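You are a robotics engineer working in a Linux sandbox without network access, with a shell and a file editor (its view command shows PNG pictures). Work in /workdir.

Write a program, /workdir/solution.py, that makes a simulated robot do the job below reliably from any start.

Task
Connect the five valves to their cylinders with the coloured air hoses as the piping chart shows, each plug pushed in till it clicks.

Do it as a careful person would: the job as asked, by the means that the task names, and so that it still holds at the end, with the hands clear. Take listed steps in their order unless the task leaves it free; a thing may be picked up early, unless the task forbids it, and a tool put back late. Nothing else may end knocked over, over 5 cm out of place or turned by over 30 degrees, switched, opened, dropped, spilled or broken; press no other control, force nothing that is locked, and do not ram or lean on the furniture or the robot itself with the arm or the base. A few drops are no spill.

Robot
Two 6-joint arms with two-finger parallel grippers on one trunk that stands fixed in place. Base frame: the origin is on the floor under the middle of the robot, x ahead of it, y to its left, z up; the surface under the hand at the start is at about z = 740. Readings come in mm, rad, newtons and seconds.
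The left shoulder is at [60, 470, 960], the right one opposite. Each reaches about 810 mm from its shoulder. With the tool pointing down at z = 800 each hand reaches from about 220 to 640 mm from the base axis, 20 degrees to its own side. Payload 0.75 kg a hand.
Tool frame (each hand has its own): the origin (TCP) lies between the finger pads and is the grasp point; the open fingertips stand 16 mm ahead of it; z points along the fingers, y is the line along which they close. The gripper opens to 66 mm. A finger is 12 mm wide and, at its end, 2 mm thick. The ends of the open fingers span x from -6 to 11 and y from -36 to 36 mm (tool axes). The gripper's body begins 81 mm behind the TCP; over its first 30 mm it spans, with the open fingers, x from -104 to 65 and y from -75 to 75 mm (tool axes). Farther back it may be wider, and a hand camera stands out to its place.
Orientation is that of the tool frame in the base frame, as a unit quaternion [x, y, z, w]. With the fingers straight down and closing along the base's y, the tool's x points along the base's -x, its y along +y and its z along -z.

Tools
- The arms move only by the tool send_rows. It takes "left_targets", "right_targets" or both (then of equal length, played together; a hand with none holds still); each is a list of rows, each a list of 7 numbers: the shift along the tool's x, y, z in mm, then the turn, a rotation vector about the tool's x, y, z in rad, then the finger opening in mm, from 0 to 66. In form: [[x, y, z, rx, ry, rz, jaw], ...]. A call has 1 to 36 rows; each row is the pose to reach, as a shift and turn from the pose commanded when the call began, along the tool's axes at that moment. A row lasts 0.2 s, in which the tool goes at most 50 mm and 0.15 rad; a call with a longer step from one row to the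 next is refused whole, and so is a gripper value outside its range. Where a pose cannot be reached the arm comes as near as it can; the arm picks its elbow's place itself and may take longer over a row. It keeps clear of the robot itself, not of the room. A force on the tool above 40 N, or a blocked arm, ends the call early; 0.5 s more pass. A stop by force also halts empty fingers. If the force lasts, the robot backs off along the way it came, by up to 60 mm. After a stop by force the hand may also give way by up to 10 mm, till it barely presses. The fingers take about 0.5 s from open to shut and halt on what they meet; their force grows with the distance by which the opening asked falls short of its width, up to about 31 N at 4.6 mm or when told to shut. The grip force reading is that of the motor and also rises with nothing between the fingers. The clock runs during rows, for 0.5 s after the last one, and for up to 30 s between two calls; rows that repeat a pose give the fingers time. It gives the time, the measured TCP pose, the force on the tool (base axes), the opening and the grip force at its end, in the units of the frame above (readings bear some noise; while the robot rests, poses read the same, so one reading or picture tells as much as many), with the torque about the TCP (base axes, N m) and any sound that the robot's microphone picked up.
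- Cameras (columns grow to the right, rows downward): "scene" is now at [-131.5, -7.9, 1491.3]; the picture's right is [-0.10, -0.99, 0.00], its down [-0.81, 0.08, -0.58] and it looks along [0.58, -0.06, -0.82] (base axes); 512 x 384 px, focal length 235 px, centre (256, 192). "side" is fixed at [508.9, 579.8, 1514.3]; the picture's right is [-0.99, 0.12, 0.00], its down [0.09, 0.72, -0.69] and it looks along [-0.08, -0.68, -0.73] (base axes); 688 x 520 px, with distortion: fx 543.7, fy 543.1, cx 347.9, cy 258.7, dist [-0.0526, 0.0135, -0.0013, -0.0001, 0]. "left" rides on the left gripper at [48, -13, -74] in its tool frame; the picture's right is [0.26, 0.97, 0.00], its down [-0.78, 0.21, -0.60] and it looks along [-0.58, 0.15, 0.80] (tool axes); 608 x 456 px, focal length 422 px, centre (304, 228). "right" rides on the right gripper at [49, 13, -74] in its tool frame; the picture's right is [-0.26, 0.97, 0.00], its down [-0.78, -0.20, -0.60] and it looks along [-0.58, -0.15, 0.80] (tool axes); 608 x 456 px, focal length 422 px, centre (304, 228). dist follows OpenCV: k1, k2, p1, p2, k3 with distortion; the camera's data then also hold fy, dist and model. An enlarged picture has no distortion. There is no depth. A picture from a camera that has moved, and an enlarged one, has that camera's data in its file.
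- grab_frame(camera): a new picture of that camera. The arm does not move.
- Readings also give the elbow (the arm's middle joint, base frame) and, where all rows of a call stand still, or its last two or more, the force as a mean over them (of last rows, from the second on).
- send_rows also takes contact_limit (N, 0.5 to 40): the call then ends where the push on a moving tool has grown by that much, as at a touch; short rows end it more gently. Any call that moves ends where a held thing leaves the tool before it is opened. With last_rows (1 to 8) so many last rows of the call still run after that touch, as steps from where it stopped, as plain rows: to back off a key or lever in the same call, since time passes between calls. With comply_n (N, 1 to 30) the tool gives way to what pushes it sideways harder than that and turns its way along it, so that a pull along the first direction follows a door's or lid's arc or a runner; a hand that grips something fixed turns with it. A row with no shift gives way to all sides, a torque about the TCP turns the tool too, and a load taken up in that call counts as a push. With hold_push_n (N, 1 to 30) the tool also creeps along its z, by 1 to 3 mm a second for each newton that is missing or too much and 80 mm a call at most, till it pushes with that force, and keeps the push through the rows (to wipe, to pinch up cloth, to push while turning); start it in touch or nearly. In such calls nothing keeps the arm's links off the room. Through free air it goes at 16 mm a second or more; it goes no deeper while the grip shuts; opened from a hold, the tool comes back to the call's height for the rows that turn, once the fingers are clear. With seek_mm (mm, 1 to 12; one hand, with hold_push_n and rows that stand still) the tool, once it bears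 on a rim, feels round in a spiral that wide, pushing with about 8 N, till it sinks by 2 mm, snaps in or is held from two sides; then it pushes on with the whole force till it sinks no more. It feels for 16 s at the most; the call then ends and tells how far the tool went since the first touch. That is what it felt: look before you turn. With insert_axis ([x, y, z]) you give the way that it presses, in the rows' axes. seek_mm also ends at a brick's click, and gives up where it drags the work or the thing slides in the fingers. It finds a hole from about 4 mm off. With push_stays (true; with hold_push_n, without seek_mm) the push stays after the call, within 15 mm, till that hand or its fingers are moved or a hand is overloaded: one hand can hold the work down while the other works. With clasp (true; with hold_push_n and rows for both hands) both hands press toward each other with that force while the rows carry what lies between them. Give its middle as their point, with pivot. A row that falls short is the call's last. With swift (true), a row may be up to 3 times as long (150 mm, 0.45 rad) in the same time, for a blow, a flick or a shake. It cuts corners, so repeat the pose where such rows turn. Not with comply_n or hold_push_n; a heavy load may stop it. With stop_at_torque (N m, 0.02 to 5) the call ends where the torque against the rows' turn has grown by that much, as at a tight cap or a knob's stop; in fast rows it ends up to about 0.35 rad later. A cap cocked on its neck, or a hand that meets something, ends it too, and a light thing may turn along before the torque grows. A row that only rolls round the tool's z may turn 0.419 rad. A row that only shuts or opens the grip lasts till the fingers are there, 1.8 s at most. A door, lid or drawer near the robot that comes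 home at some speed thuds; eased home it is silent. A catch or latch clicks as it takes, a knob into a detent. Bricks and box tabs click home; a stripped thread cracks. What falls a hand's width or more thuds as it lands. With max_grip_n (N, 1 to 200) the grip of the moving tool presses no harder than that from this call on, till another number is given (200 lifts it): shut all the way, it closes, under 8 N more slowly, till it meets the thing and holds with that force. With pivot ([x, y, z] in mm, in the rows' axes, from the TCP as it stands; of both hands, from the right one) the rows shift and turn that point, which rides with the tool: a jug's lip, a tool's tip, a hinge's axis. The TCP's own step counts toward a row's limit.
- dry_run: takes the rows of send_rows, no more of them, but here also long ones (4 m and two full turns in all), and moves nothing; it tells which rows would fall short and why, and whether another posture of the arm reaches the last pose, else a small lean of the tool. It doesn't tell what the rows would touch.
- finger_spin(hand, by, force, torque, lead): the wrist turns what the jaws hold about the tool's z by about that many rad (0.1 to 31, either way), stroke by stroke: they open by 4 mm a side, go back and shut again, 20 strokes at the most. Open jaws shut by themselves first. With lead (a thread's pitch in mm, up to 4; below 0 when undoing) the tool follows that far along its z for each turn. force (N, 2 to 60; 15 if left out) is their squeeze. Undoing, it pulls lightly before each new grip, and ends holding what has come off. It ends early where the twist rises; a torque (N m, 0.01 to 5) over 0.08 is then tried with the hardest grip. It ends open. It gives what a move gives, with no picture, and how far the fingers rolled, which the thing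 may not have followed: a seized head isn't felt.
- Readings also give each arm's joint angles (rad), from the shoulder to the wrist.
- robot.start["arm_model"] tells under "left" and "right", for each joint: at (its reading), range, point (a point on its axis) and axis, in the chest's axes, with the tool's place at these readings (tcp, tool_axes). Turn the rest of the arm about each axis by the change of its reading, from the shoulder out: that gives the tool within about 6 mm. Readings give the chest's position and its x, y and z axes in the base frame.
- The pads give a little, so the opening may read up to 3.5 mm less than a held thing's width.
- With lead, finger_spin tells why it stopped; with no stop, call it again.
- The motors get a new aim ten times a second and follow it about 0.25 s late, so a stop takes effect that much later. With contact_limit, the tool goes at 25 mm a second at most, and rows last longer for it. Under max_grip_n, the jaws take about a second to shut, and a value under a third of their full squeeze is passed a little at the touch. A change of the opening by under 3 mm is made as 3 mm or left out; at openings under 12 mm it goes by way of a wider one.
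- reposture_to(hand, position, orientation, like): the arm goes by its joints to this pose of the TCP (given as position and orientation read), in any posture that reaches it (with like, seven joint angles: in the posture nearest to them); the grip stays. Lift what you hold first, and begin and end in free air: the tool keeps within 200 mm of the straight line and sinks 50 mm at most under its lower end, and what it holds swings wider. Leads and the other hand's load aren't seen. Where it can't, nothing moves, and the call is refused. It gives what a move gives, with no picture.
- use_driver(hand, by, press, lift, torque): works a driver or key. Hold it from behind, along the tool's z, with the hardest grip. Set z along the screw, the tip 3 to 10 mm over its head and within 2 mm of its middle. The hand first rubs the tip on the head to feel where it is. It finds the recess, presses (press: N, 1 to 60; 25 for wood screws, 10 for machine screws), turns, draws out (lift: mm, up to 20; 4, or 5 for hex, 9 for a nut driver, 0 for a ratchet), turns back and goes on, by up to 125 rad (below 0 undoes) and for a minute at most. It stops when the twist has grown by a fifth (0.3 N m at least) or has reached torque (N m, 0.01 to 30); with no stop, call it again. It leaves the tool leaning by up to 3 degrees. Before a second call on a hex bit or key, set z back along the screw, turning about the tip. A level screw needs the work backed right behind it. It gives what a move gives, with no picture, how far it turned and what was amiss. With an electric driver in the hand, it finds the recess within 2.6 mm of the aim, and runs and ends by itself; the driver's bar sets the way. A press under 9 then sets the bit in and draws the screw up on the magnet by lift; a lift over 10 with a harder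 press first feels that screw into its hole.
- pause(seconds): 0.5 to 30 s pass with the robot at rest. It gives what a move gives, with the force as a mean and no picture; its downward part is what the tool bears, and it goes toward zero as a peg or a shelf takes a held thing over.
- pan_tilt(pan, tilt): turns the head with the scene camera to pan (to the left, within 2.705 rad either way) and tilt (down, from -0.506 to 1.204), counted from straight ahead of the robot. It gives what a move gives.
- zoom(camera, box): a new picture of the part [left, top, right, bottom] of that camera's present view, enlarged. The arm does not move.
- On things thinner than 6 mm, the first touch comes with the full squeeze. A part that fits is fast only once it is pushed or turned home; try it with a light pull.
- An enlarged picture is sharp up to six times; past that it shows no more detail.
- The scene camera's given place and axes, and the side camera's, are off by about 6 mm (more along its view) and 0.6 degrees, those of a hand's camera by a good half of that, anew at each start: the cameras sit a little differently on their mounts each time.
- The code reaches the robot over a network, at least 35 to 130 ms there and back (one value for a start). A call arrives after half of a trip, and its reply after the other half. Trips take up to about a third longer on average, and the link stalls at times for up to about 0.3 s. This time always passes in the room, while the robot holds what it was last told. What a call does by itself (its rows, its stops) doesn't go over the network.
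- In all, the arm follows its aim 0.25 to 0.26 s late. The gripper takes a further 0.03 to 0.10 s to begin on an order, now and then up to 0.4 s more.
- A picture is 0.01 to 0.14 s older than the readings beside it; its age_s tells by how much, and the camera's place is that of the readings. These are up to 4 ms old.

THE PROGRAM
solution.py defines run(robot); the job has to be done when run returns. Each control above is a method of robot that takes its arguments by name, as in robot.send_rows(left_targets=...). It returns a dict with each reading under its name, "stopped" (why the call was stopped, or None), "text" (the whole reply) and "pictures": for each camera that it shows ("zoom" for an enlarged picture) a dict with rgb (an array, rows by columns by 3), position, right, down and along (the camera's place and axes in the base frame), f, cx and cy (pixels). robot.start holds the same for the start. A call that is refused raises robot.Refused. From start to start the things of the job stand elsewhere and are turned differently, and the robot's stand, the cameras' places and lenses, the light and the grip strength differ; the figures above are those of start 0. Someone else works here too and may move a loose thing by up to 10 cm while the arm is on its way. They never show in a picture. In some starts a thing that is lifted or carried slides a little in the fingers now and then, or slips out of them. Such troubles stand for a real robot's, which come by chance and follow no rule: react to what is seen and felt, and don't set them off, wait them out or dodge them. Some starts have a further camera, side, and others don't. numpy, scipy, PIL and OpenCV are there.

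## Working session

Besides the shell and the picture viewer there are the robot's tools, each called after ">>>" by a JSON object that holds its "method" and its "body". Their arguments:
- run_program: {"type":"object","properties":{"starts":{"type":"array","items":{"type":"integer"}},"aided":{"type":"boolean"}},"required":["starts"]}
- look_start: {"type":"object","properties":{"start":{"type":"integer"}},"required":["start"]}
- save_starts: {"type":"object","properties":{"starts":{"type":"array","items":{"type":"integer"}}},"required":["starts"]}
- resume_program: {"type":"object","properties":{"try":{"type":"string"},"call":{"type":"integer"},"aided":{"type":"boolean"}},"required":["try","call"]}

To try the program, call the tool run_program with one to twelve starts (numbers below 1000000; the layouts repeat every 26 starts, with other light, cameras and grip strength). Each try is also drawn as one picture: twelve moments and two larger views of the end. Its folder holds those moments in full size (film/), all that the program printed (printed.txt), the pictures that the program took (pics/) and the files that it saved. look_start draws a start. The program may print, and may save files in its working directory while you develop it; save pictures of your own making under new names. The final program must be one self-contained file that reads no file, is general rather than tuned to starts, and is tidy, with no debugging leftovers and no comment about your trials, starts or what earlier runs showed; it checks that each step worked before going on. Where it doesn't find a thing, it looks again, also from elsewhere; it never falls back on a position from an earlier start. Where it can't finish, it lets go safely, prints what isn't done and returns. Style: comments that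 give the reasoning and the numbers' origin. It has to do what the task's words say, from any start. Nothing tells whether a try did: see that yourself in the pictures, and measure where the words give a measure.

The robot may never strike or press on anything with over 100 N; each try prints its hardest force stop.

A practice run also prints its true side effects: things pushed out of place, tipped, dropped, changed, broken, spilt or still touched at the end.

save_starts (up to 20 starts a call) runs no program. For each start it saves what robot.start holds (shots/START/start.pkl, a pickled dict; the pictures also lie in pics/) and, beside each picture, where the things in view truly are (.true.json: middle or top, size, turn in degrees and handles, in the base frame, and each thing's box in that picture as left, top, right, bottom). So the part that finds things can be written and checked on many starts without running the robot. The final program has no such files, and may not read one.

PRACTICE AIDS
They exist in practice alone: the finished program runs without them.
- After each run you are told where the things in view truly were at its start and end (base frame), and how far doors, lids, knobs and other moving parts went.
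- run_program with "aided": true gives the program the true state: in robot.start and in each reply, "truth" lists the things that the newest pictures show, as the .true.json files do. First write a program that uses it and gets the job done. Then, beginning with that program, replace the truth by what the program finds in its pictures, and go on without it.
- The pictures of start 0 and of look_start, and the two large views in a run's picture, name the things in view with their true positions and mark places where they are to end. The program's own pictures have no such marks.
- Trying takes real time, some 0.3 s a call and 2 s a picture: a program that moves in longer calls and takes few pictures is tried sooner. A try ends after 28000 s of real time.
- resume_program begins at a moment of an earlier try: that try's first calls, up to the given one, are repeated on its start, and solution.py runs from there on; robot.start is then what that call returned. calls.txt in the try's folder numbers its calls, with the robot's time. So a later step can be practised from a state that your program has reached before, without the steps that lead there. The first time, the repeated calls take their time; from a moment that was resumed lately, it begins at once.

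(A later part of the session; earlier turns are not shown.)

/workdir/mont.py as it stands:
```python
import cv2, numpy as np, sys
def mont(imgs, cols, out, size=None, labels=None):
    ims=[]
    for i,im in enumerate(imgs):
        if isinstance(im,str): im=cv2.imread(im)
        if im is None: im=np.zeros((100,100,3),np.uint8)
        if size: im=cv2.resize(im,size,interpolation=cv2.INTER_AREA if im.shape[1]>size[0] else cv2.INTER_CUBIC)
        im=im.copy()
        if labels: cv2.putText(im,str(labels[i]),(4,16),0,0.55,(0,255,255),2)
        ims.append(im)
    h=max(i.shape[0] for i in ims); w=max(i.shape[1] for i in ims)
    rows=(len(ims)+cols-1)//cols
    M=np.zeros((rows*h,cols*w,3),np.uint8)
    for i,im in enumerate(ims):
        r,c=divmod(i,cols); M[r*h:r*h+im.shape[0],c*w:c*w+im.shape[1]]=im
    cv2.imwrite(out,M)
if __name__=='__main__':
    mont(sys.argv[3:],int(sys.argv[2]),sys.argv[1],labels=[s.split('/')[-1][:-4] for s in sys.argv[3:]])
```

```bash
cd /workdir && cat src/p5_hand.py src/p6_plan.py
```

```text
# ---------------------------------------------------------------- one arm with its camera

# The joints' springs (N m per rad, shoulder to wrist), from how far they yield to a known push.
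STIFFNESS = np.array([69., 240, 240, 23, 100, 9])
# How far the true arm may lie from the motors' reading: joint zeros (degrees), sag of the two weak
# wrist joints (rad per N m), the rack's place as the head camera gave it, and the tool's seat.
DOUBT = np.r_[np.array([1, .5, .4, 3.5, 2, 2.5]) * DEG, .02, .015,
              8, 6, 3, np.array([.1, .1, .4]) * DEG, 1, 1, 1.5, np.full(3, .35 * DEG)]


class Setback(Exception):
    """A step did not work out; the job goes on from a new look at the bench."""


def tool_turn(yaw, lean, roll=0.):
    """The tool pointing down, leant forward, rolled about that forward line and turned to a heading."""
    return spin(Z, yaw) @ spin(X, roll) @ spin(Y, -lean) @ np.diag([-1., 1, -1])


class Hand:
    """Moves one arm in the rack's frame, allowing for its slack, its sag and its false readings."""

    def __init__(self, robot, side):
        self.robot, self.side = robot, side
        self.sign = 1 if side == 'left' else -1
        self.arm = Arm(robot.start, side)
        self.read(robot.start)
        self.aim, self.jaw = self.q.copy(), 66.
        self.rack = np.eye(4)
        self.mount = None  # tool to camera
        self.errors, self.sightings = np.zeros(len(DOUBT)), []
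        self.forget()

    def read(self, reply):
        self.reply = reply
        self.q = np.array(reply[self.side + '_joint angles'], float)[Arm.JOINTS]
        self.gap = reply[self.side + '_finger_gap']

    # ---- where the tool truly is

    def modelled(self, q, errors, load):
        true = q + errors[:6] + np.r_[0, 0, 0, errors[6:8], 0] * load
        return inverse(self.rack @ nudge(errors[8:14])) @ self.arm.pose(true) @ nudge(errors[14:])

    def pose(self, q=None):
        q = self.q if q is None else q
        return inverse(self.fix) @ self.modelled(q, self.errors, self.arm.load(q))

    def angles(self, T):
        """The readings at which the tool has a pose; None out of reach."""
        e = self.errors
        q = self.arm.angles(self.rack @ nudge(e[8:14]) @ self.fix @ T @ inverse(nudge(e[14:])))
        return None if q is None else q - e[:6] - np.r_[0, 0, 0, e[6:8], 0] * self.arm.load(q - e[:6])

    def room(self, T):
        return self.arm.room(self.angles(T))

    def forget(self):
        """Drops the correction that held near the last place sighted."""
        self.fix, self.fix_cov, self.sighted_at = np.eye(4), spread(2.5, .6), None

    # ---- looking

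    def look(self):
        reply = self.robot.grab_frame(camera=self.side)
        self.read(reply)
        return View(reply['pictures'][self.side])

    def hide_fingers(self, view, sides=(-1, 1), grow=4):
        for side in sides:
            view.hide(apply(self.mount, finger_hull(self.gap, side)), grow)

    def to_camera(self):
        return self.mount @ inverse(self.pose())

    def find_mount(self, views):
        """Places the camera on the gripper by the open fingers' outline; it is 2 to 4 mm off as given."""
        read = frame(Rotation.from_quat(self.reply[self.side + '_orientation']).as_matrix(),
                     self.reply[self.side + '_position'])
        given, edges = inverse(views[-1].pose) @ read, finger_edges(self.gap)
        guesses = [best_shift(view, edges, given, 34)[0] * 95 / view.f for view in views]  # the tips are 95 mm away
        fit = max((Fit(views, lambda eye: edges, lambda x: nudge(x) @ given, spread([3, 3, 4], .35),
                       [16, 10, 6, 3, 2], np.r_[guess, 0, 0, 0, 0]) for guess in guesses), key=lambda f: f.share)
        self.mount = fit.pose
        return fit.share > .55

    def sight_rack(self, view, y, wide=0):
        """Corrects the pose by the rack round the place y; `wide` (pixels) first searches that far."""
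        at, T, here = frame(p=y * Y), self.to_camera(), self.pose()
        if wide:
            (du, dv), roll = best_shift(view, rack_edges(inverse(T)[:3, 3]), T, wide, np.arange(-8, 9, 2) * DEG * wide / 80)
            T = nudge([0, 0, 0, -dv / view.f, du / view.f, 0]) @ frame(spin(Z, roll)) @ T
            prior, reaches = spread(12, 3), [14, 10, 7, 5, 3, 2, 2]
        elif self.sighted_at is None:
            prior, reaches = self.fix_cov, [12, 8, 5, 3, 2, 2]
        else:
            # The readings hold to about a fiftieth of the way gone since.
            gone = np.linalg.norm(here[:3, 3] - self.sighted_at)
            prior, reaches = self.fix_cov + spread(.3 + gone / 50, .08 + gone / 300), [6, 4, 2, 2]
        fit = Fit([view], rack_edges, lambda x: T @ at @ nudge(x) @ inverse(at), prior, reaches)
        if fit.share < .6 or fit.count < 25:
            return None
        self.fix = self.modelled(self.q, self.errors, self.arm.load(self.q)) @ inverse(self.mount) @ fit.pose
        self.fix_cov, self.sighted_at = fit.cov, self.pose()[:3, 3]
        # The arm's model is good to about 0.7 mm and 0.15 degrees at best.
        weight = np.linalg.inv(np.linalg.cholesky(
            np.linalg.inv(fit.info + np.linalg.inv(spread(30, 10))) + spread(.7, .15)))
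        return self.q.copy(), self.arm.load(self.q), inverse(at) @ inverse(fit.pose) @ self.mount, at, weight

    def learn(self, sighting):
        """Fits the arm's errors to all the sightings of the rack so far."""
        self.sightings.append(sighting)

        def misses(u):
            return np.concatenate([u] + [weight @ numbers(seen @ inverse(self.modelled(q, u * DOUBT, load)) @ at)
                                         for q, load, seen, at, weight in self.sightings])

        self.errors = DOUBT * least_squares(misses, self.errors / DOUBT, loss='soft_l1', f_scale=2, max_nfev=8).x
        self.forget()

    # ---- moving

    def slack(self, q):
        """The aim's lead over each joint as it moves down and up: sag under load, and friction.

        The friction is taken at four fifths of its size, so that a reversal errs on the short side.
        """
        load = self.arm.load(q)
        sag = -np.array([0, 2.15, 1.8, 10, 5.8, 0]) * load
        friction = np.array([2, 4.8, 2.7, 3.3, 4.3, 3.5]) + np.array([0, 1, 1.5, 6, 0, 0]) * abs(load)
        return (sag - .8 * friction) / 1000, (sag + .8 * friction) / 1000

    def send(self, aims):
        """Sends the motors through joint aims; raises Setback if the robot stops short."""
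        aims = list(aims) + [aims[-1]]
        for first in range(0, len(aims), 36):
            origin = inverse(self.arm.pose(self.aim))
            rows = [[*map(float, numbers(origin @ self.arm.pose(aim))), float(self.jaw)] for aim in aims[first:first + 36]]
            self.read(self.robot.send_rows(**{self.side + '_targets': rows}))
            self.aim = aims[first:first + 36][-1]
            if self.reply['stopped']:
                self.aim = self.q + np.mean(self.slack(self.q), 0)
                raise Setback(self.reply['stopped'])

    def follow(self, route, pace=1.):
        """Moves freely through joint angles, leading each joint by its slack in the way that it turns."""
        aims, q, lead = [], self.q, self.aim - self.q
        for goal in route:
            low, high = self.slack(goal)
            still = np.array([.3, .3, .3, 1.5, 1, 3]) / 1000  # turns that shift the tool by 0.2 mm or less
            lead = np.where(goal - q > still, high, np.where(goal - q < -still, low, np.clip(lead, low, high)))
            last = aims[-1] if aims else self.aim
            step = numbers(inverse(self.arm.pose(last)) @ self.arm.pose(goal + lead))
            count = int(max(np.linalg.norm(step[:3]) / 40, np.linalg.norm(step[3:]) / .12,
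                            abs(goal + lead - last).max() / .15) / pace) + 1
            aims += [last + (goal + lead - last) * (i + 1) / count for i in range(count)]
            q = goal
        self.send(aims)
        self.aim = self.q + np.clip(self.aim - self.q, *self.slack(self.q))

    def step_to(self, T, pace=.5):
        """A short move through free air."""
        q = self.angles(T)
        if self.arm.room(q) < -.02:
            raise Setback('out of reach')
        self.follow([q], pace)

    def press(self, shift, force, at):
        """Adds a shift (mm) and a force (N) at a point to the aim; the joints' springs make the force."""
        J = self.arm.jacobian(self.q, apply(self.arm.pose(self.q) @ inverse(self.pose()), at))
        R = self.rack[:3, :3]
        change = np.linalg.solve(J, np.r_[R @ shift, 0, 0, 0]) + J[:3].T @ (R @ force) / 1000 / STIFFNESS
        self.send([self.aim + change / 2, self.aim + change])

    def relax(self):
        """Takes off whatever force the aim holds."""
        rest = self.q + np.mean(self.slack(self.q), 0)
        self.send([self.aim + (rest - self.aim) * share for share in (.34, .67, 1)])

    def set_jaw(self, opening):
        self.jaw = opening
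        self.send([self.aim] * 2)

    def reposture(self, T):
        """Lets the robot find its own way to a pose of the base frame."""
        self.read(self.robot.reposture_to(hand=self.side, position=[float(v) for v in T[:3, 3]],
                                          orientation=Rotation.from_matrix(T[:3, :3]).as_quat().tolist()))
        self.aim = self.arm.angles(T)


# ---------------------------------------------------------------- keeping clear, and choosing grips

# Leant this far, the housing on the gripper's back stays in front of the cylinders' heads,
# and the camera looks at the port from just above the plug.
LEAN = 40 * DEG
OPENING = 27.  # leaves 5 mm beside the sleeve, and passes between seated plugs


def skin(xs, ys, zs, pitch=14):
    """Points over a box."""
    axes = [np.linspace(a, b, int(abs(b - a) / pitch) + 2) for a, b in (xs, ys, zs)]
    grid = np.stack(np.meshgrid(*axes, indexing='ij'), -1)
    inner = np.zeros(grid.shape[:3], bool)
    inner[1:-1, 1:-1, 1:-1] = True
    return grid[~inner]


# The gripper in the tool's axes: rail, motor and wrist, housing, camera; and one finger, y from its pad.
BODY = np.vstack([skin((-28, 28), (-75, 75), (-81, -108)), skin((-32, 32), (-38, 38), (-108, -270), 22),
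                  skin((-105, -28), (-22, 22), (-97, -138)), skin((38, 65), (-25, 25), (-72, -98))])
DIGIT = np.vstack([FINGER[:3] + (FINGER[[5, 4, 3]] - FINGER[:3]) * share for share in np.arange(0, 1.1, .25)]
                  + [skin((-24, 28), (0, 36), (-45, -81), 18)])


def gripper_points(gap):
    finger = DIGIT + gap / 2 * Y
    return np.vstack([finger, finger * (1, -1, 1), BODY])


def rack_clearance(points):
    outside = np.maximum(np.maximum(RACK_BOXES[:, 0] - points[:, None], points[:, None] - RACK_BOXES[:, 1]), 0)
    return np.sqrt((outside ** 2).sum(-1).min())


def clearance(hand, T, gap, survey):
    """The gripper's least distance from the rack, from foreign things and from the robot's own base plate."""
    points = apply(T, gripper_points(gap))
    base = apply(hand.rack, points)
    plate = np.maximum(base[:, 0] - 160, base[:, 2] - 840).min()
    near = points[points[:, 0] > -40]
    return min(rack_clearance(near) if len(near) else 40, survey.clearance(points), plate)


def level(plug):
    """A plug's frame without its roll."""
    return frame(spin(Z, heading(plug)) @ spin(Y, -np.arcsin(np.clip(plug[2, 0], -1, 1))), plug[:3, 3])


class Grip:
    """A way to hold a plug by its sleeve: the tool's lean and roll, facing the tip or (backward) the hose."""

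    def __init__(self, lean, roll, backward=False):
        self.lean, self.roll, self.backward = lean, roll, backward
        # The pads reach past the sleeve's axis until the lower fingertip is at the bench.
        down = np.array([np.sin(lean), 0, np.cos(lean)])
        past = (8 - 7 * abs(np.sin(roll))) / np.cos(roll)
        tip, along = np.array([4.1, 0, 14.5]), np.array([.1, 0, 1])  # the pad's middle line
        touch = tip + along * ((FINGER[:3] @ down).max() - past - tip @ down) / (along @ down)
        R = tool_turn(np.pi * backward, lean, roll)
        self.tool = frame(R, GRIP * X - R @ touch)  # in the plug's frame

    def poses(self, plug):
        """Where the tool looks from afar, where it looks from just above, and where it grips."""
        T = level(plug) @ self.tool
        back = -spin(Z, heading(plug) + np.pi * self.backward)[:, 0] * (.3 + self.lean)
        return shifted(T, 62 * back + 55 * Z), shifted(T, 11 * back + 22 * Z), T

    def cost(self, hand, plug, survey, spare=0.):
        """How awkward this grip is here, or None if it cannot be had; `spare` asks for more room."""
        poses = self.poses(plug)
        room = min(hand.room(T) for T in poses[::-2])
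        if room < .04 + spare / 100:
            return None
        clear = min(clearance(hand, T, OPENING, survey) for T in poses[::-2])
        if clear < 5 + spare:
            return None
        return abs(self.roll) / DEG + 200 * max(0, .15 - room) + 2 * max(0, 14 - clear)


PLUGGING_GRIPS = [Grip(LEAN, roll * DEG) for roll in (0, -12, 12, -24, 24)]


def best_grip(grips, hand, plug, survey, spare=0.):
    """(cost, grip), or None."""
    best = None
    for grip in grips:
        cost = grip.cost(hand, plug, survey, spare)
        if cost is not None and (best is None or cost < best[0]):
            best = cost, grip
            if cost < 6:
                break
    return best


def unrolled(held):
    """A held plug's frame (in the tool's) rolled so that its y lies along the tool's."""
    z = unit(np.cross(held[:3, 0], Y))
    return frame(np.c_[held[:3, 0], np.cross(z, held[:3, 0]), z], held[:3, 3])


def offering(held, tip, roll):
    """The tool's pose that holds the plug along X with its tip at a point."""
    return frame(spin(X, roll), np.asarray(tip) - TIP * X) @ inverse(unrolled(held))


def port_roll(hand, held, port):
    """(cost, roll): the least roll about the port's axis at which the arm can push a held plug home."""
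    best = None
    for roll in np.array([0, -8, 8, -16, 16, -24, 24, -32, 32]) * DEG:
        first, home = (offering(held, (x, PORT_Y[port], 0), roll) for x in (-55, 14))
        room = min(hand.room(first), hand.room(home))
        clear = rack_clearance(apply(home, gripper_points(OPENING)))
        if room > .04 and clear > 2:
            cost = abs(roll) / DEG + 300 * max(0, .16 - room) + 3 * max(0, 10 - clear)
            best = min(best or (cost, roll), (cost, roll))
    return best


def route(hand, waypoints):
    """Joint angles along straight lines through poses, bending the line where it is hard to follow."""
    angles, start = [], hand.pose()
    for goal in waypoints:
        way = numbers(inverse(start) @ goal)
        count = int(max(np.linalg.norm(way[:3]) / 75, np.linalg.norm(way[3:]) / .35)) + 1
        line = [hand.angles(between(start, goal, (i + 1) / count)) for i in range(count)]
        if hand.arm.room(line[-1]) < -.02:
            return None
        angles += [q for q in line[:-1] if hand.arm.room(q) > .08] + line[-1:]
        start = goal
    return angles


def route_clearance(hand, angles, survey, gap, loaded):
    """The least clearance on the way, leaving out the first 15 mm, where the tool is known to be free."""
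    least, last, start = 99., hand.q, hand.pose()[:3, 3]
    for q in angles:
        count = int(abs(q - last).max() / .07) + 1
        for i in range(count):
            T = hand.pose(last + (q - last) * (i + 1) / count)
            if np.linalg.norm(T[:3, 3] - start) > 15:
                points = apply(T, np.vstack([gripper_points(gap)[::3], loaded]))
                least = min(least, clearance(hand, T, gap, survey), points[:, 2].min() - BENCH - 10,
                            rack_clearance(points[-len(loaded):]))
        last = q
    return least


def travel(hand, goal, survey, height, held=None, pace=1.):
    """Goes to a pose at no less than a height on the way, and higher or farther from the rack if need be."""
    start = hand.pose()
    loaded = np.zeros((1, 3)) if held is None else apply(held, [[TIP, 0, 0], [0, 0, 0]])
    gap = max(hand.gap, hand.jaw)
    wanted = min(14., clearance(hand, goal, gap, survey) - 3, clearance(hand, start, gap, survey))
    best = None
    for rise, back in ((0, 0), (0, -100), (50, -100), (50, -160), (130, -120), (130, -200), (220, -150)):
        raised = [frame(T[:3, :3], (min(T[0, 3], back), T[1, 3], max(T[2, 3], height + rise))) for T in (start, goal)]
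        stops = [T for T, end in zip(raised, (start, goal)) if abs(T - end).max() > 8 and hand.room(T) > 0]
        angles = route(hand, stops + [goal])
        if angles is None:
            break
        clear = route_clearance(hand, angles, survey, gap, loaded)
        if best is None or clear > best[0]:
            best = clear, angles
        if clear >= wanted:
            break
    if best is None or best[0] < min(3., wanted):
        raise Setback('no clear way')
    hand.follow(best[1], pace)
```

```bash
cd /workdir && cat src/p7_job.py src/dev.py build.sh util.py
```

```text
# ---------------------------------------------------------------- the job

BENCH_Z = 740.  # the height given for the work surface; the hands' cameras correct it
HOME = 13.3  # the nipple's length: the tip is this deep when the hexagon meets the port


class Job:
    def __init__(self, robot):
        self.robot = robot
        self.hands = [Hand(robot, side) for side in ('left', 'right')]
        self.seated, self.failures = set(), []
        self.colours = self.survey = None

    # ---- getting to know the place

    @staticmethod
    def parking(hand):
        """High over the arm's own corner of the bench, out of the head camera's way (base frame)."""
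        return frame(tool_turn(-hand.sign * 10 * DEG, 10 * DEG), (330, hand.sign * 430, 1000))

    def park(self, hand):
        hand.forget()
        travel(hand, hand.pose(hand.arm.angles(self.parking(hand))), self.survey, BENCH + 110)

    def bench_views(self):
        corners = list(itertools.product((190, 620), (-560, 440), (BENCH_Z,))) + [(560, 0, BENCH_Z + 150)]
        return zoom_tiles(self.robot, self.whole, np.array(corners))

    def look_round(self):
        """Finds the rack and reads the chart, turning the head a little for each new try."""
        for hand in self.hands:
            hand.reposture(self.parking(hand))
        for pan, tilt in ((-.05, .85), (-.15, .7), (.1, .95), (-.3, .8), (.25, .8)):
            self.robot.pan_tilt(pan=pan, tilt=tilt)
            self.whole = grab(self.robot, 'scene')
            views = self.bench_views()
            found = locate_rack(views, BENCH_Z)
            if found is None:
                continue
            rack, self.camera = found
            self.survey = Survey(views, self.camera)
            for hand in self.hands:
                hand.rack = rack
            column = self.whole.pixels(inverse(self.camera)[:3, 3])[0]
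            for edges in sheets(self.whole, column)[:4]:
                self.colours = read_chart(zoom(self.robot, 'scene', edges), self.survey.bench)
                if self.colours:
                    return True
        return False

    def calibrate(self, hand):
        """Learns the arm's errors from the rack, seen first from afar and then from the sides."""
        s, middle = hand.sign, 150 if hand.sign > 0 else -170
        stands = [(-220, 0, 220, 0, 15), (-200, 0, 130, 0, 28), (-150, 150, 90, -40, 30), (-190, -110, 80, 40, 36),
                  (-260, 60, 170, -15, 25), (-230, -60, 140, 15, 30), (-160, 0, 60, 0, 40)]
        views = [hand.look()]
        for x, y, z, yaw, lean in stands:
            T = frame(tool_turn(s * yaw * DEG, lean * DEG), (x, middle + s * y, z))
            if len(hand.sightings) == 4 or hand.room(T) < .05:
                continue
            travel(hand, T, self.survey, BENCH + 110)
            view = hand.look()
            if hand.mount is None or len(views) < 4:
                views.append(view)
                if not hand.find_mount(views):
                    continue
            hand.hide_fingers(view)
            sighting = hand.sight_rack(view, middle, (80, 40, 24)[min(len(hand.sightings), 2)])
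            if sighting:
                hand.learn(sighting)
                hand.bench = bench_colour(view, hand.to_camera())
            hand.forget()
            view.hidden[:] = 0
        self.park(hand)
        return len(hand.sightings) >= 2

    # ---- taking a plug

    def spot(self, hand, colour, expected, within):
        """Finds a lying plug near where it is expected, with the hand's camera."""
        view, T = hand.look(), hand.to_camera()
        hand.hide_fingers(view)
        bench = bench_colour(view, T)
        like = likeness(view.rgb, hand.bench if bench is None else bench)[colour]
        steps = np.linspace(-within, within, 31)
        places = apply(expected, GRIP * X) + np.stack(np.meshgrid(steps, steps, [0]), -1).reshape(-1, 3)
        found = find_plugs(view, T, like, places, heading(expected) + np.arange(-32, 33, 4) * DEG)
        if not found or found[0][0] < .85:
            raise Setback('the plug is not where it was')
        fit = fit_plug([view], colour, T @ found[0][1], spread([4, 3, 4], [15, 4, 8]), [10, 7, 4, 3, 2, 2])
        return inverse(T) @ fit.pose if fit.share > .45 else found[0][1]

    def take(self, hand, colour, plug, grip):
        """Grips a lying plug and lifts it; gives its pose in the tool's frame."""
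        hand.jaw = 40.
        travel(hand, grip.poses(plug)[0], self.survey, BENCH + 110)
        plug = self.spot(hand, colour, plug, 30)
        for _ in range(3):
            if grip.cost(hand, plug, self.survey, -3) is None:
                raise Setback('the plug lies awkwardly')
            hand.jaw = OPENING
            hand.step_to(grip.poses(plug)[1])
            before, plug = plug, self.spot(hand, colour, plug, 12)
            off = numbers(inverse(hand.pose()) @ grip.poses(plug)[1])
            if np.linalg.norm(off[:3]) < 7 and np.linalg.norm(off[3:]) < 7 * DEG:
                break
        goal = grip.poses(plug)[2]
        for above in (12, 6, 2, -1.5):
            hand.step_to(shifted(goal, above * Z))
        hand.set_jaw(0.)
        # Squeezed, the 16 mm sleeve reads about 14.
        if not 11.5 < hand.gap < 16.5:
            raise Setback('the fingers shut to %.0f mm' % hand.gap)
        held = inverse(hand.pose()) @ plug
        held = frame(spin(unit(np.cross(held[:3, 0], held[:3, 0] * (1, 0, 1))), abs(np.arcsin(held[1, 0])))
                     @ held[:3, :3], held[:3, 3] * (1, 0, 1))
        hand.step_to(shifted(hand.pose(), 45 * Z))
        return self.feel(hand, hand.look(), colour, held, True)

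    def feel(self, hand, view, colour, held, fresh=False):
        """Sees how the plug lies in the fingers."""
        hidden, view.hidden = view.hidden, np.zeros_like(view.hidden)
        hand.hide_fingers(view, (-hand.sign,), 2)
        T = hand.mount @ held
        fit = None if fresh else fit_plug([view], colour, T, spread([.5, .2, .4], [1, 1, .5]), [4, 3, 2, 2], (0,))
        if fresh or fit.share < .5:
            fit = fit_plug([view], colour, T, spread([2.5, .7, 2], [15, 4, 2]), [14, 10, 7, 4, 3, 2, 2])
        view.hidden = hidden
        if fit.share < .35:
            raise Setback('the plug does not show in the fingers')
        return inverse(hand.mount) @ fit.pose

    # ---- plugging it in

    def align(self, hand, colour, held, port):
        """One picture of both the plug and the port; gives the plug's pose in the tool and the sighting."""
        view = hand.look()
        held = self.feel(hand, view, colour, held)
        hand.hide_fingers(view)
        view.hide(apply(hand.mount @ held, np.vstack([8.5 * CIRCLE + x * X for x in (-22, 9.5)])), 3)
        return held, hand.sight_rack(view, PORT_Y[port])

    def plug_in(self, hand, colour, held, port):
        mouth = PORT_Y[port] * Y
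        way = port_roll(hand, held, port)
        if way is None:
            raise Setback('the port is out of reach with this grip')
        offer = lambda point: offering(held, mouth + point, way[1])
        tip = lambda: apply(hand.pose() @ held, TIP * X) - mouth
        travel(hand, offer((-60, 0, 0)), self.survey, BENCH + 75, held, .6)
        hand.step_to(offer((-48, 0, 0)))
        held, sighting = self.align(hand, colour, held, port)
        if sighting is None:
            raise Setback('the port does not show')
        misses = []
        for x in (-36, -27):
            hand.step_to(offer((x, 0, 0)))
        for _ in range(12):
            aim = next_try(misses)
            for x, look in ((-20, True), (-14, False), (-9.5, True), (-6, False), (-3.5, False), (-1.5, False)):
                if tip()[0] < x - .5:
                    hand.step_to(offer((x, *aim)))
                if look:
                    held, _ = self.align(hand, colour, held, port)
            touched = tip()[1:]
            for _ in range(3):
                hand.press(max(1., min(2., 4.5 - tip()[0])) * X, 1. * X, mouth)
            held, _ = self.align(hand, colour, held, port)
            if tip()[0] > 2.2:
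                break
            misses += [touched, tip()[1:]]
            hand.step_to(offer((-8, *tip()[1:])))
            hand.step_to(offer((-22, 0, 0)))
        else:
            raise Setback('the tip did not find the bore')
        force, gain, clicked = 3., 2., False
        while not clicked and force < 26 and tip()[0] < HOME + 6:
            before, more = tip()[0], 3. * (gain < 1)
            hand.press((gain if more else 2.) * X, more * X, mouth)
            force, gain = force + more, max(tip()[0] - before, 0)
            clicked = 'snap' in hand.reply['text'] or 'click' in hand.reply['text']
        hand.relax()
        held, _ = self.align(hand, colour, held, port)
        if not clicked:
            raise Setback('no click')
        self.seated.add(port)
        hand.set_jaw(OPENING - 3)
        T = hand.pose()
        hand.step_to(shifted(T, -14 * X + 14 * T[:3, :3] @ [-np.sin(LEAN), 0, -np.cos(LEAN)]))
        hand.step_to(shifted(T, -55 * X + 55 * Z))
        hand.learn(sighting)

    # ---- choosing what to do

    def options(self):
        nominal = inverse(PLUGGING_GRIPS[0].tool)
        for colour, found in self.survey.plugs.items():
            ports = [p for p, c in enumerate(self.colours) if c == colour and p not in self.seated]
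            plugs = [plug for score, plug in found if score > 1.1][:len(ports)]
            plugs.sort(key=lambda plug: -plug[1, 3])
            for i, plug in enumerate(plugs):
                port = ports[i] if len(plugs) == len(ports) else ports[0 if heading(plug) > 0 else -1]
                for hand in self.hands:
                    way = port_roll(hand, nominal, port)
                    grip = way and best_grip(PLUGGING_GRIPS, hand, plug, self.survey)
                    if grip:
                        cost = way[0] + grip[0] + 300 * self.survey.crowding(plug, colour) - plug[0, 3] / 10
                        cost += -60 * (len(ports) == 1) + 40 * self.failures.count((colour, port))
                        cost += .1 * (plug[1, 3] - PORT_Y[port]) * np.sign(heading(plug))
                        yield cost, colour, plug, port, hand, grip[1]

    def let_go(self, hand):
        hand.jaw = max(hand.jaw, OPENING)
        hand.relax()
        hand.step_to(shifted(hand.pose(), 40 * Z - 15 * X))

    def run(self):
        if not self.look_round() or not all([self.calibrate(hand) for hand in self.hands]):
            return
        while len(self.seated) < len(PORTS) and len(self.failures) < 3:
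            self.survey = Survey(self.bench_views(), self.camera)
            choice = min(self.options(), key=lambda option: option[0], default=None)
            if choice is None:
                break
            _, colour, plug, port, hand, grip = choice
            try:
                self.plug_in(hand, colour, self.take(hand, colour, plug, grip), port)
            except Setback as setback:
                print('%s hose to %s: %s' % (colour, PORTS[port], setback))
                self.failures.append((colour, port))
                self.let_go(hand)
            self.park(hand)


def next_try(misses):
    """The likeliest place of the bore (y, z), given where the tip has met the face."""
    places = np.mgrid[-4:4.1:.25, -4:4.1:.25].reshape(2, -1).T
    odds = (1 + (places ** 2).sum(1) / 1.5) ** -2
    for miss in misses:
        odds *= 1 - .85 * np.exp(-(((places - miss) ** 2).sum(1) / .9) ** 2)
    return places[cv2.GaussianBlur(odds.reshape(33, 33), (0, 0), 2).argmax()]


def run(robot):
    Job(robot).run()


# ================= DEV LOGGING (not part of the final program)
import pickle, time, traceback, os
np.set_printoptions(precision=1, suppress=True, linewidth=220)
LOG = []; T0 = time.time(); STATE = dict(n=0, truth=None, t=0, k=0, out=[])
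def say(*a):
    STATE['out'].append('[%d %.0fs] ' % (STATE['n'], STATE['t']) + ' '.join(str(x) for x in a))
class Spy:
    def __init__(s, robot): s.r = robot; s.start = robot.start; s.Refused = robot.Refused
    def __getattr__(s, name):
        def call(**k):
            r = getattr(s.r, name)(**k); STATE['n'] += 1; STATE['t'] = r.get('time_s', STATE['t'])
            if r.get('truth'): STATE['truth'] = r['truth']
            if r['stopped']: say('STOPPED', r['stopped'][:200])
            for l in r['text'].split('\n'):
                if 'heard' in l: say(l)
            return r
        return call
def _img(view, k=1):
    im = (255 * (np.clip(view.rgb[..., ::-1], 0, 255) / 255.) ** .7).astype('uint8')
    return cv2.resize(im, None, fx=k, fy=k, interpolation=cv2.INTER_CUBIC)
def _draw(view, model, T, im, k=1):
    E, uv, n, sc = project_edges(view, model(inverse(T)[:3, 3]), T)
    if len(E):
        d, f = find_edges(view, E, uv, n, 2); good = f & (abs(d) < 2.5 * np.hypot(E[ACCURACY] * sc, .25))
        for p, g in zip(uv, good): cv2.circle(im, tuple(int(v * 16) for v in p * k - .5), 12, (255, 255, 0) if g else (0, 0, 255), -1, cv2.LINE_AA, 4)
def _save(tag, im, flip=True):
    im = np.ascontiguousarray(im[::-1, ::-1]) if flip else im
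    cv2.imwrite('d%04d_%s.jpg' % (STATE['n'], tag), im, [1, 88])
def _patch(owner, name, after=None, before=None):
    old = getattr(owner, name) if owner else globals()[name]
    def new(*a, **k):
        if before: before(*a, **k)
        out = old(*a, **k)
        if after: after(out, *a, **k)
        return out
    setattr(owner, name, new) if owner else globals().__setitem__(name, new)
def _true(colour, near, hand):
    best = None
    for t in STATE['truth'] or []:
        if t['name'] == colour + ' hose plug':
            p = apply(inverse(hand.rack @ nudge(hand.errors[8:14])), t['centre'])
            if best is None or np.linalg.norm(p - near) < np.linalg.norm(best - near): best = p
    return None if best is None else best - near
_lastfit = {}
def _fit_plug(fit, views, colour, T, prior, reaches, *a):
    _lastfit['plug'] = (views[0], colour, fit, views[0].hidden.copy())
    LOG.append(dict(kind='plugfit', n=STATE['n'], colour=colour, T=T, prior=prior, reaches=reaches, pose=fit.pose, share=fit.share, f=views[0].f))
_patch(None, 'fit_plug', _fit_plug)
def _plugpic(im=None):
    view, colour, fit, hidden = _lastfit['plug']; h, view.hidden = view.hidden, hidden
    im = _img(view) if im is None else im
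    _draw(view, lambda e: plug_edges(e, colour), fit.pose, im); view.hidden = h
    return im
def _desc(T): return '%s yaw %.0f pitch %.1f' % (T[:3, 3], heading(T) / DEG, np.arcsin(T[2, 0]) / DEG)
def _spot(plug, job, hand, colour, expected, within):
    say(' spot', _desc(plug), 'moved', plug[:3, 3] - expected[:3, 3], 'share %.2f' % _lastfit['plug'][2].share, 'true', _true(colour, plug[:3, 3], hand)); _save('spot', _plugpic())
_patch(Job, 'spot', _spot)
def _held(held): return 'held %s lean %.1f skew %.1f' % (apply(held, GRIP * X), np.arctan2(held[2, 0], -held[0, 0]) / DEG, np.arcsin(held[1, 0]) / DEG)
def _take(held, job, hand, colour, plug, grip):
    say(' took gap', hand.gap, _held(held), 'share %.2f' % _lastfit['plug'][2].share); _save('took', _plugpic())
_patch(Job, 'take', _take, lambda job, hand, colour, plug, grip: say('TAKE', hand.side, colour, _desc(plug), 'lean %.0f roll %.0f' % (grip.lean / DEG, grip.roll / DEG), 'back' * grip.backward))
def _sight(out, hand, view, y, wide=0):
    im = _img(view); _draw(view, rack_edges, hand.to_camera(), im); _lastfit['rack'] = im
    if wide: say(' sight', hand.side, out is not None, numbers(hand.fix)[:3], numbers(hand.fix)[3:] / DEG); _save('cal', im)
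_patch(Hand, 'sight_rack', _sight)
def _align(out, job, hand, colour, held, port):
    held = out[0]; P = hand.pose() @ held; at = frame(p=PORT_Y[port] * Y); fx = numbers(inverse(at) @ hand.fix @ at)
    say('  align tip', apply(P, TIP * X) - PORT_Y[port] * Y, 'dir %.1f %.1f' % (heading(P) / DEG, np.arcsin(P[2, 0]) / DEG), _held(held), 'share %.2f' % _lastfit['plug'][2].share, 'rack', out[1] is not None, 'fix', fx[:3], fx[3:] / DEG, 'sd', np.sqrt(np.diag(hand.fix_cov))[:3])
    _save('align', _plugpic(_lastfit['rack'])); STATE['held'] = held; STATE['port'] = port
_patch(Job, 'align', _align)
_patch(Job, 'plug_in', lambda *a: (say('SEATED'), STATE.pop('held', None)), lambda job, hand, colour, held, port: (say('PLUG', colour, PORTS[port], port_roll(hand, held, port)), STATE.pop('held', None)))
def _sent(out, hand, aims):
    LOG.append(dict(kind='move', n=STATE['n'], side=hand.side, q=hand.q, aim=hand.aim, pose=hand.pose(), gap=hand.gap, F=hand.reply[hand.side + '_wrist_force']))
    if 'held' in STATE: say('     tip', apply(hand.pose() @ STATE['held'], TIP * X) - PORT_Y[STATE['port']] * Y, 'F', np.array(hand.reply[hand.side + '_wrist_force']), 'lag', (hand.aim - hand.q) * 1e3)
_patch(Hand, 'send', _sent)
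def _survey(out, S, views, camera):
    STATE.pop('held', None)
    im = (255 * (S.image[..., ::-1] / 255) ** .75).astype('uint8')
    cv2.drawContours(im, cv2.findContours(np.uint8(S.open), cv2.RETR_LIST, cv2.CHAIN_APPROX_NONE)[0], -1, (255, 0, 255), 1)
    px = lambda p: (int((p[1] - S.YS[0]) / 2), int((p[0] - S.XS[0]) / 2))
    for c, l in S.plugs.items():
        for sc, F in l:
            if sc > 1: cv2.arrowedLine(im, px(F[:3, 3]), px(apply(F, [50, 0, 0])), (255, 255, 255) if sc > 1.15 else (0, 128, 255), 1)
    _save('survey', im); LOG.append(dict(kind='survey', n=STATE['n'], camera=camera, count=len(views), truth=STATE['truth']))
_patch(Survey, '__init__', _survey)
_print = print
def print(*a): say('PRINT', *a); _print(*a)
def run(robot):
    job = Job(Spy(robot))
    try: job.run()
    except Exception: say(traceback.format_exc()); _print(traceback.format_exc()[-500:])
    _print('seated', len(job.seated), 'failures', len(job.failures), 'cpu %.0f' % time.process_time(), 'real %.0f' % (time.time() - T0))
    open('dev.txt', 'w').write('\n'.join(STATE['out']) + '\n')
    pickle.dump(dict(log=LOG, colours=job.colours, hands=[dict(side=h.side, rack=h.rack, mount=h.mount, errors=h.errors) for h in job.hands]), open('log.pkl', 'wb'))
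#!/bin/bash
# ./build.sh [extra files]: program -> prog.py (importable), program + extras -> solution.py
cat src/p*.py > prog.py
if [ "$1" != "-" ]; then cat prog.py "$@" > solution.py; fi
import pickle,glob,cv2,numpy as np,time
from prog import *
from mont import mont
np.set_printoptions(precision=2,suppress=True,linewidth=200)
S15=[0,1,3,5,6,12,16,23]
def load15(n):
    L=pickle.load(open(f'runs/015_start{n}/log.pkl','rb'));return L[0]['start'],[l for l in L if l['kind']=='pic'],[l for l in L if l['kind']=='move']
def img(view,k=1,gamma=.75):
    im=(255*(np.clip(view.rgb[...,::-1],0,255)/255.)**gamma).astype('uint8');return cv2.resize(im,None,fx=k,fy=k,interpolation=cv2.INTER_CUBIC)
def draw(view,edges,T,k=1,im=None,mask=True,r=.7):
    im=img(view,k) if im is None else im
    if callable(edges): edges=edges(inverse(T)[:3,3])
    E,uv,n,sc=project_edges(view,edges,T)
    if len(E):
        d,f=find_edges(view,E,uv,n,2);good=f&(abs(d)<2.5*np.hypot(E[ACCURACY]*sc,.25))
        for p,g in zip(uv,good): cv2.circle(im,tuple(int(v*16) for v in p*k-.5),int(16*r),(255,255,0) if g else (0,0,255),-1,cv2.LINE_AA,4)
    if mask: cv2.drawContours(im,[c*k for c in cv2.findContours(view.hidden,cv2.RETR_LIST,cv2.CHAIN_APPROX_NONE)[0]],-1,(255,0,255),1)
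    return im
def flip(im): return np.ascontiguousarray(im[::-1,::-1])
def toolpose(p): return frame(p['R'],p['p'])
def fit_mount(items):
    """items: (view, tool pose, gap) -> camera-from-tool"""
    v,tool,gap=items[0];Tc=inverse(v.pose)@tool;E=finger_edges(gap)
    sh=np.median([best_shift(v,E,Tc,34)[0] for v,_,_ in items],0)
    f=Fit([i[0] for i in items],lambda e:E,lambda x:nudge(x)@Tc,spread([3,3,4],.35),[16,10,6,3,2],np.r_[sh*95/v.f,0,0,0,0])
    return f
COLS=('red','blue','yellow','green','black')
def true_plugs(T):
    out=[]
    for t in T or []:
        if not t['name'].endswith('hose plug'): continue
        c=t['name'].split()[0];hose=[u for u in T if u['name']==c+' air hose']
        if not hose: continue
        p=np.array(t['centre']);e=np.array(min(hose[0]['corners'],key=lambda x:np.linalg.norm(x-p)));d=unit(p-e);y=unit(np.cross(Z,d))
        out.append((c,frame(np.array([d,y,np.cross(d,y)]).T,p)))
    return out
def show_survey(S,k=1):
    im=(255*(S.image[...,::-1]/255)**.75).astype('uint8');im=cv2.resize(im,None,fx=k,fy=k)
    cv2.drawContours(im,[c*k for c in cv2.findContours(np.uint8(S.open),cv2.RETR_LIST,cv2.CHAIN_APPROX_NONE)[0]],-1,(255,0,255),1)
    px=lambda p:(int((p[1]-S.YS[0])/2*k),int((p[0]-S.XS[0])/2*k))
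    for c,l in S.plugs.items():
        for sc,F in l: cv2.arrowedLine(im,px(F[:3,3]),px(apply(F,[50,0,0])),(255,255,255) if sc>1.15 else (0,128,255),1)
    return flip(im)
```

```bash
cd /workdir && cat runs/017_start0/calls.txt | cut -c1-200 | head -50; ls runs/017_start0/pics | head -60
```

```text
1 1.9 s reposture_to
2 3.7 s reposture_to
3 4.8 s pan_tilt
4 4.9 s grab_frame
5 5.0 s zoom
6 5.1 s zoom
7 5.2 s zoom
8 8.0 s zoom
9 8.1 s zoom
10 8.2 s zoom
11 8.3 s zoom
12 9.5 s pan_tilt
13 9.5 s grab_frame
14 9.6 s zoom
15 9.7 s zoom
16 11.1 s zoom
17 11.2 s zoom
18 11.3 s zoom
19 11.4 s zoom
20 12.7 s pan_tilt
21 12.8 s grab_frame
22 12.9 s zoom
23 13.0 s zoom
24 14.9 s zoom
25 15.0 s zoom
26 15.1 s zoom
27 15.2 s zoom
28 16.6 s pan_tilt
29 16.7 s grab_frame
30 16.8 s zoom
31 17.1 s zoom
32 19.3 s zoom
33 19.4 s zoom
34 19.5 s zoom
35 19.6 s zoom
36 21.1 s pan_tilt
37 21.2 s grab_frame
38 21.3 s zoom
39 21.4 s zoom
40 23.6 s zoom
41 23.8 s zoom
42 23.9 s zoom
43 24.0 s zoom
000_left.json
000_left.png
000_right.json
000_right.png
000_scene.json
000_scene.png
000_side.json
000_side.png
004_scene.json
004_scene.png
005_zoom.json
005_zoom.png
006_zoom.json
006_zoom.png
007_zoom.json
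007_zoom.png
008_zoom.json
008_zoom.png
009_zoom.json
009_zoom.png
010_zoom.json
010_zoom.png
011_zoom.json
011_zoom.png
013_scene.json
013_scene.png
014_zoom.json
014_zoom.png
015_zoom.json
015_zoom.png
016_zoom.json
016_zoom.png
017_zoom.json
017_zoom.png
018_zoom.json
018_zoom.png
019_zoom.json
019_zoom.png
021_scene.json
021_scene.png
022_zoom.json
022_zoom.png
023_zoom.json
023_zoom.png
024_zoom.json
024_zoom.png
025_zoom.json
025_zoom.png
026_zoom.json
026_zoom.png
027_zoom.json
027_zoom.png
029_scene.json
029_scene.png
030_zoom.json
030_zoom.png
031_zoom.json
031_zoom.png
032_zoom.json
032_zoom.png
```

```bash
cd /workdir && cat mont.py && python3 - <<'E'
import cv2,numpy as np
from mont import mont
ims=[cv2.imread(f'runs/017_start0/pics/{n}.png') for n in ('004_scene','008_zoom','009_zoom','010_zoom','011_zoom','005_zoom')]
cv2.imwrite('v/a.png',mont(ims,3))
E
```

```text
import cv2, numpy as np, sys
def mont(imgs, cols, out, size=None, labels=None):
    ims=[]
    for i,im in enumerate(imgs):
        if isinstance(im,str): im=cv2.imread(im)
        if im is None: im=np.zeros((100,100,3),np.uint8)
        if size: im=cv2.resize(im,size,interpolation=cv2.INTER_AREA if im.shape[1]>size[0] else cv2.INTER_CUBIC)
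        im=im.copy()
        if labels: cv2.putText(im,str(labels[i]),(4,16),0,0.55,(0,255,255),2)
        ims.append(im)
    h=max(i.shape[0] for i in ims); w=max(i.shape[1] for i in ims)
    rows=(len(ims)+cols-1)//cols
    M=np.zeros((rows*h,cols*w,3),np.uint8)
    for i,im in enumerate(ims):
        r,c=divmod(i,cols); M[r*h:r*h+im.shape[0],c*w:c*w+im.shape[1]]=im
    cv2.imwrite(out,M)
if __name__=='__main__':
    mont(sys.argv[3:],int(sys.argv[2]),sys.argv[1],labels=[s.split('/')[-1][:-4] for s in sys.argv[3:]])Traceback (most recent call last):
  File "<stdin>", line 4, in <module>
TypeError: mont() missing 1 required positional argument: 'out'
```

View /workdir/v/a.png

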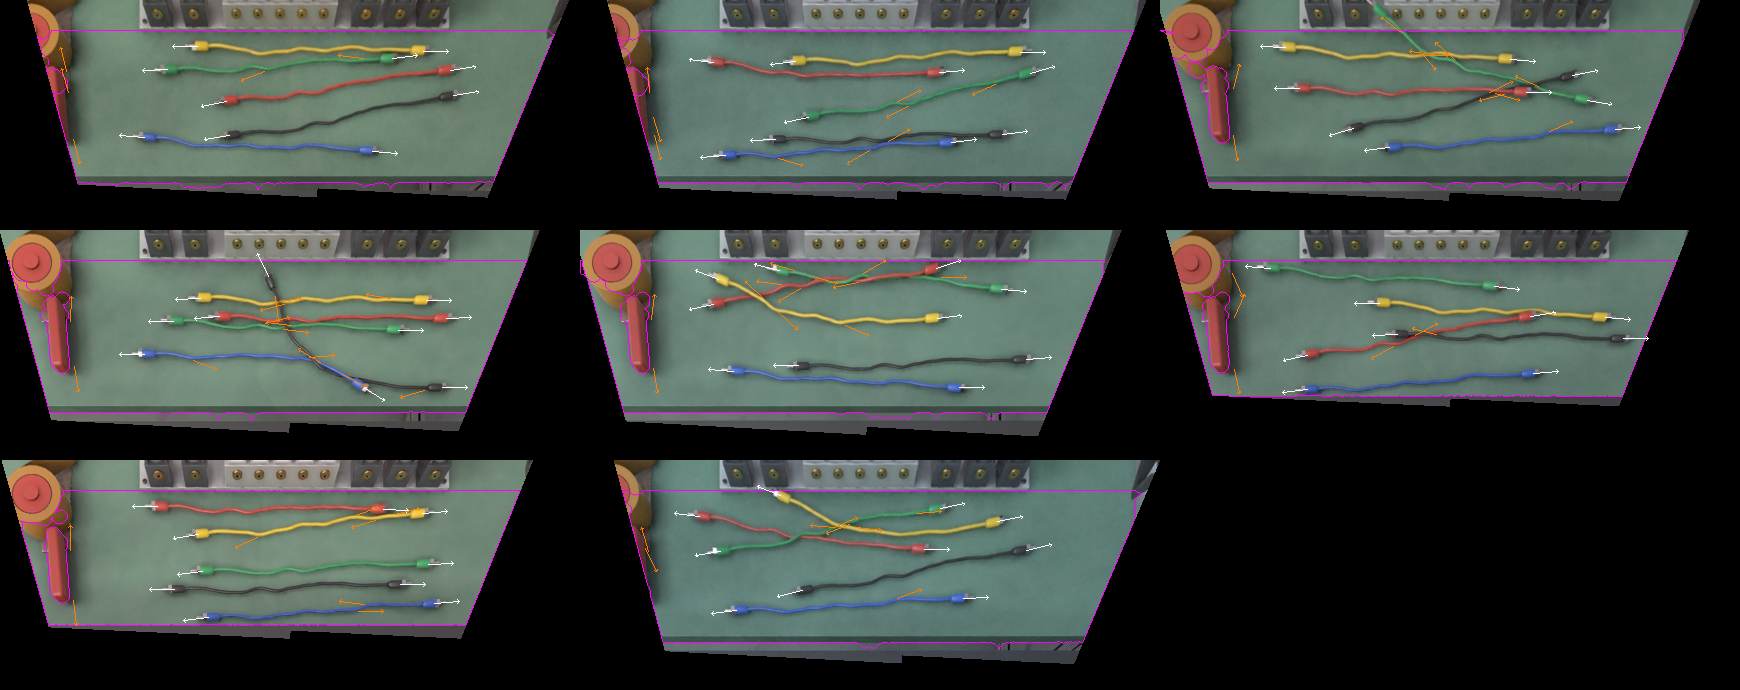

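```bash
cd /workdir && python3 mont.py v/a.png 3 runs/017_start0/pics/{004_scene,008_zoom,009_zoom,010_zoom,011_zoom,005_zoom}.png
```

```text
(no output)
```

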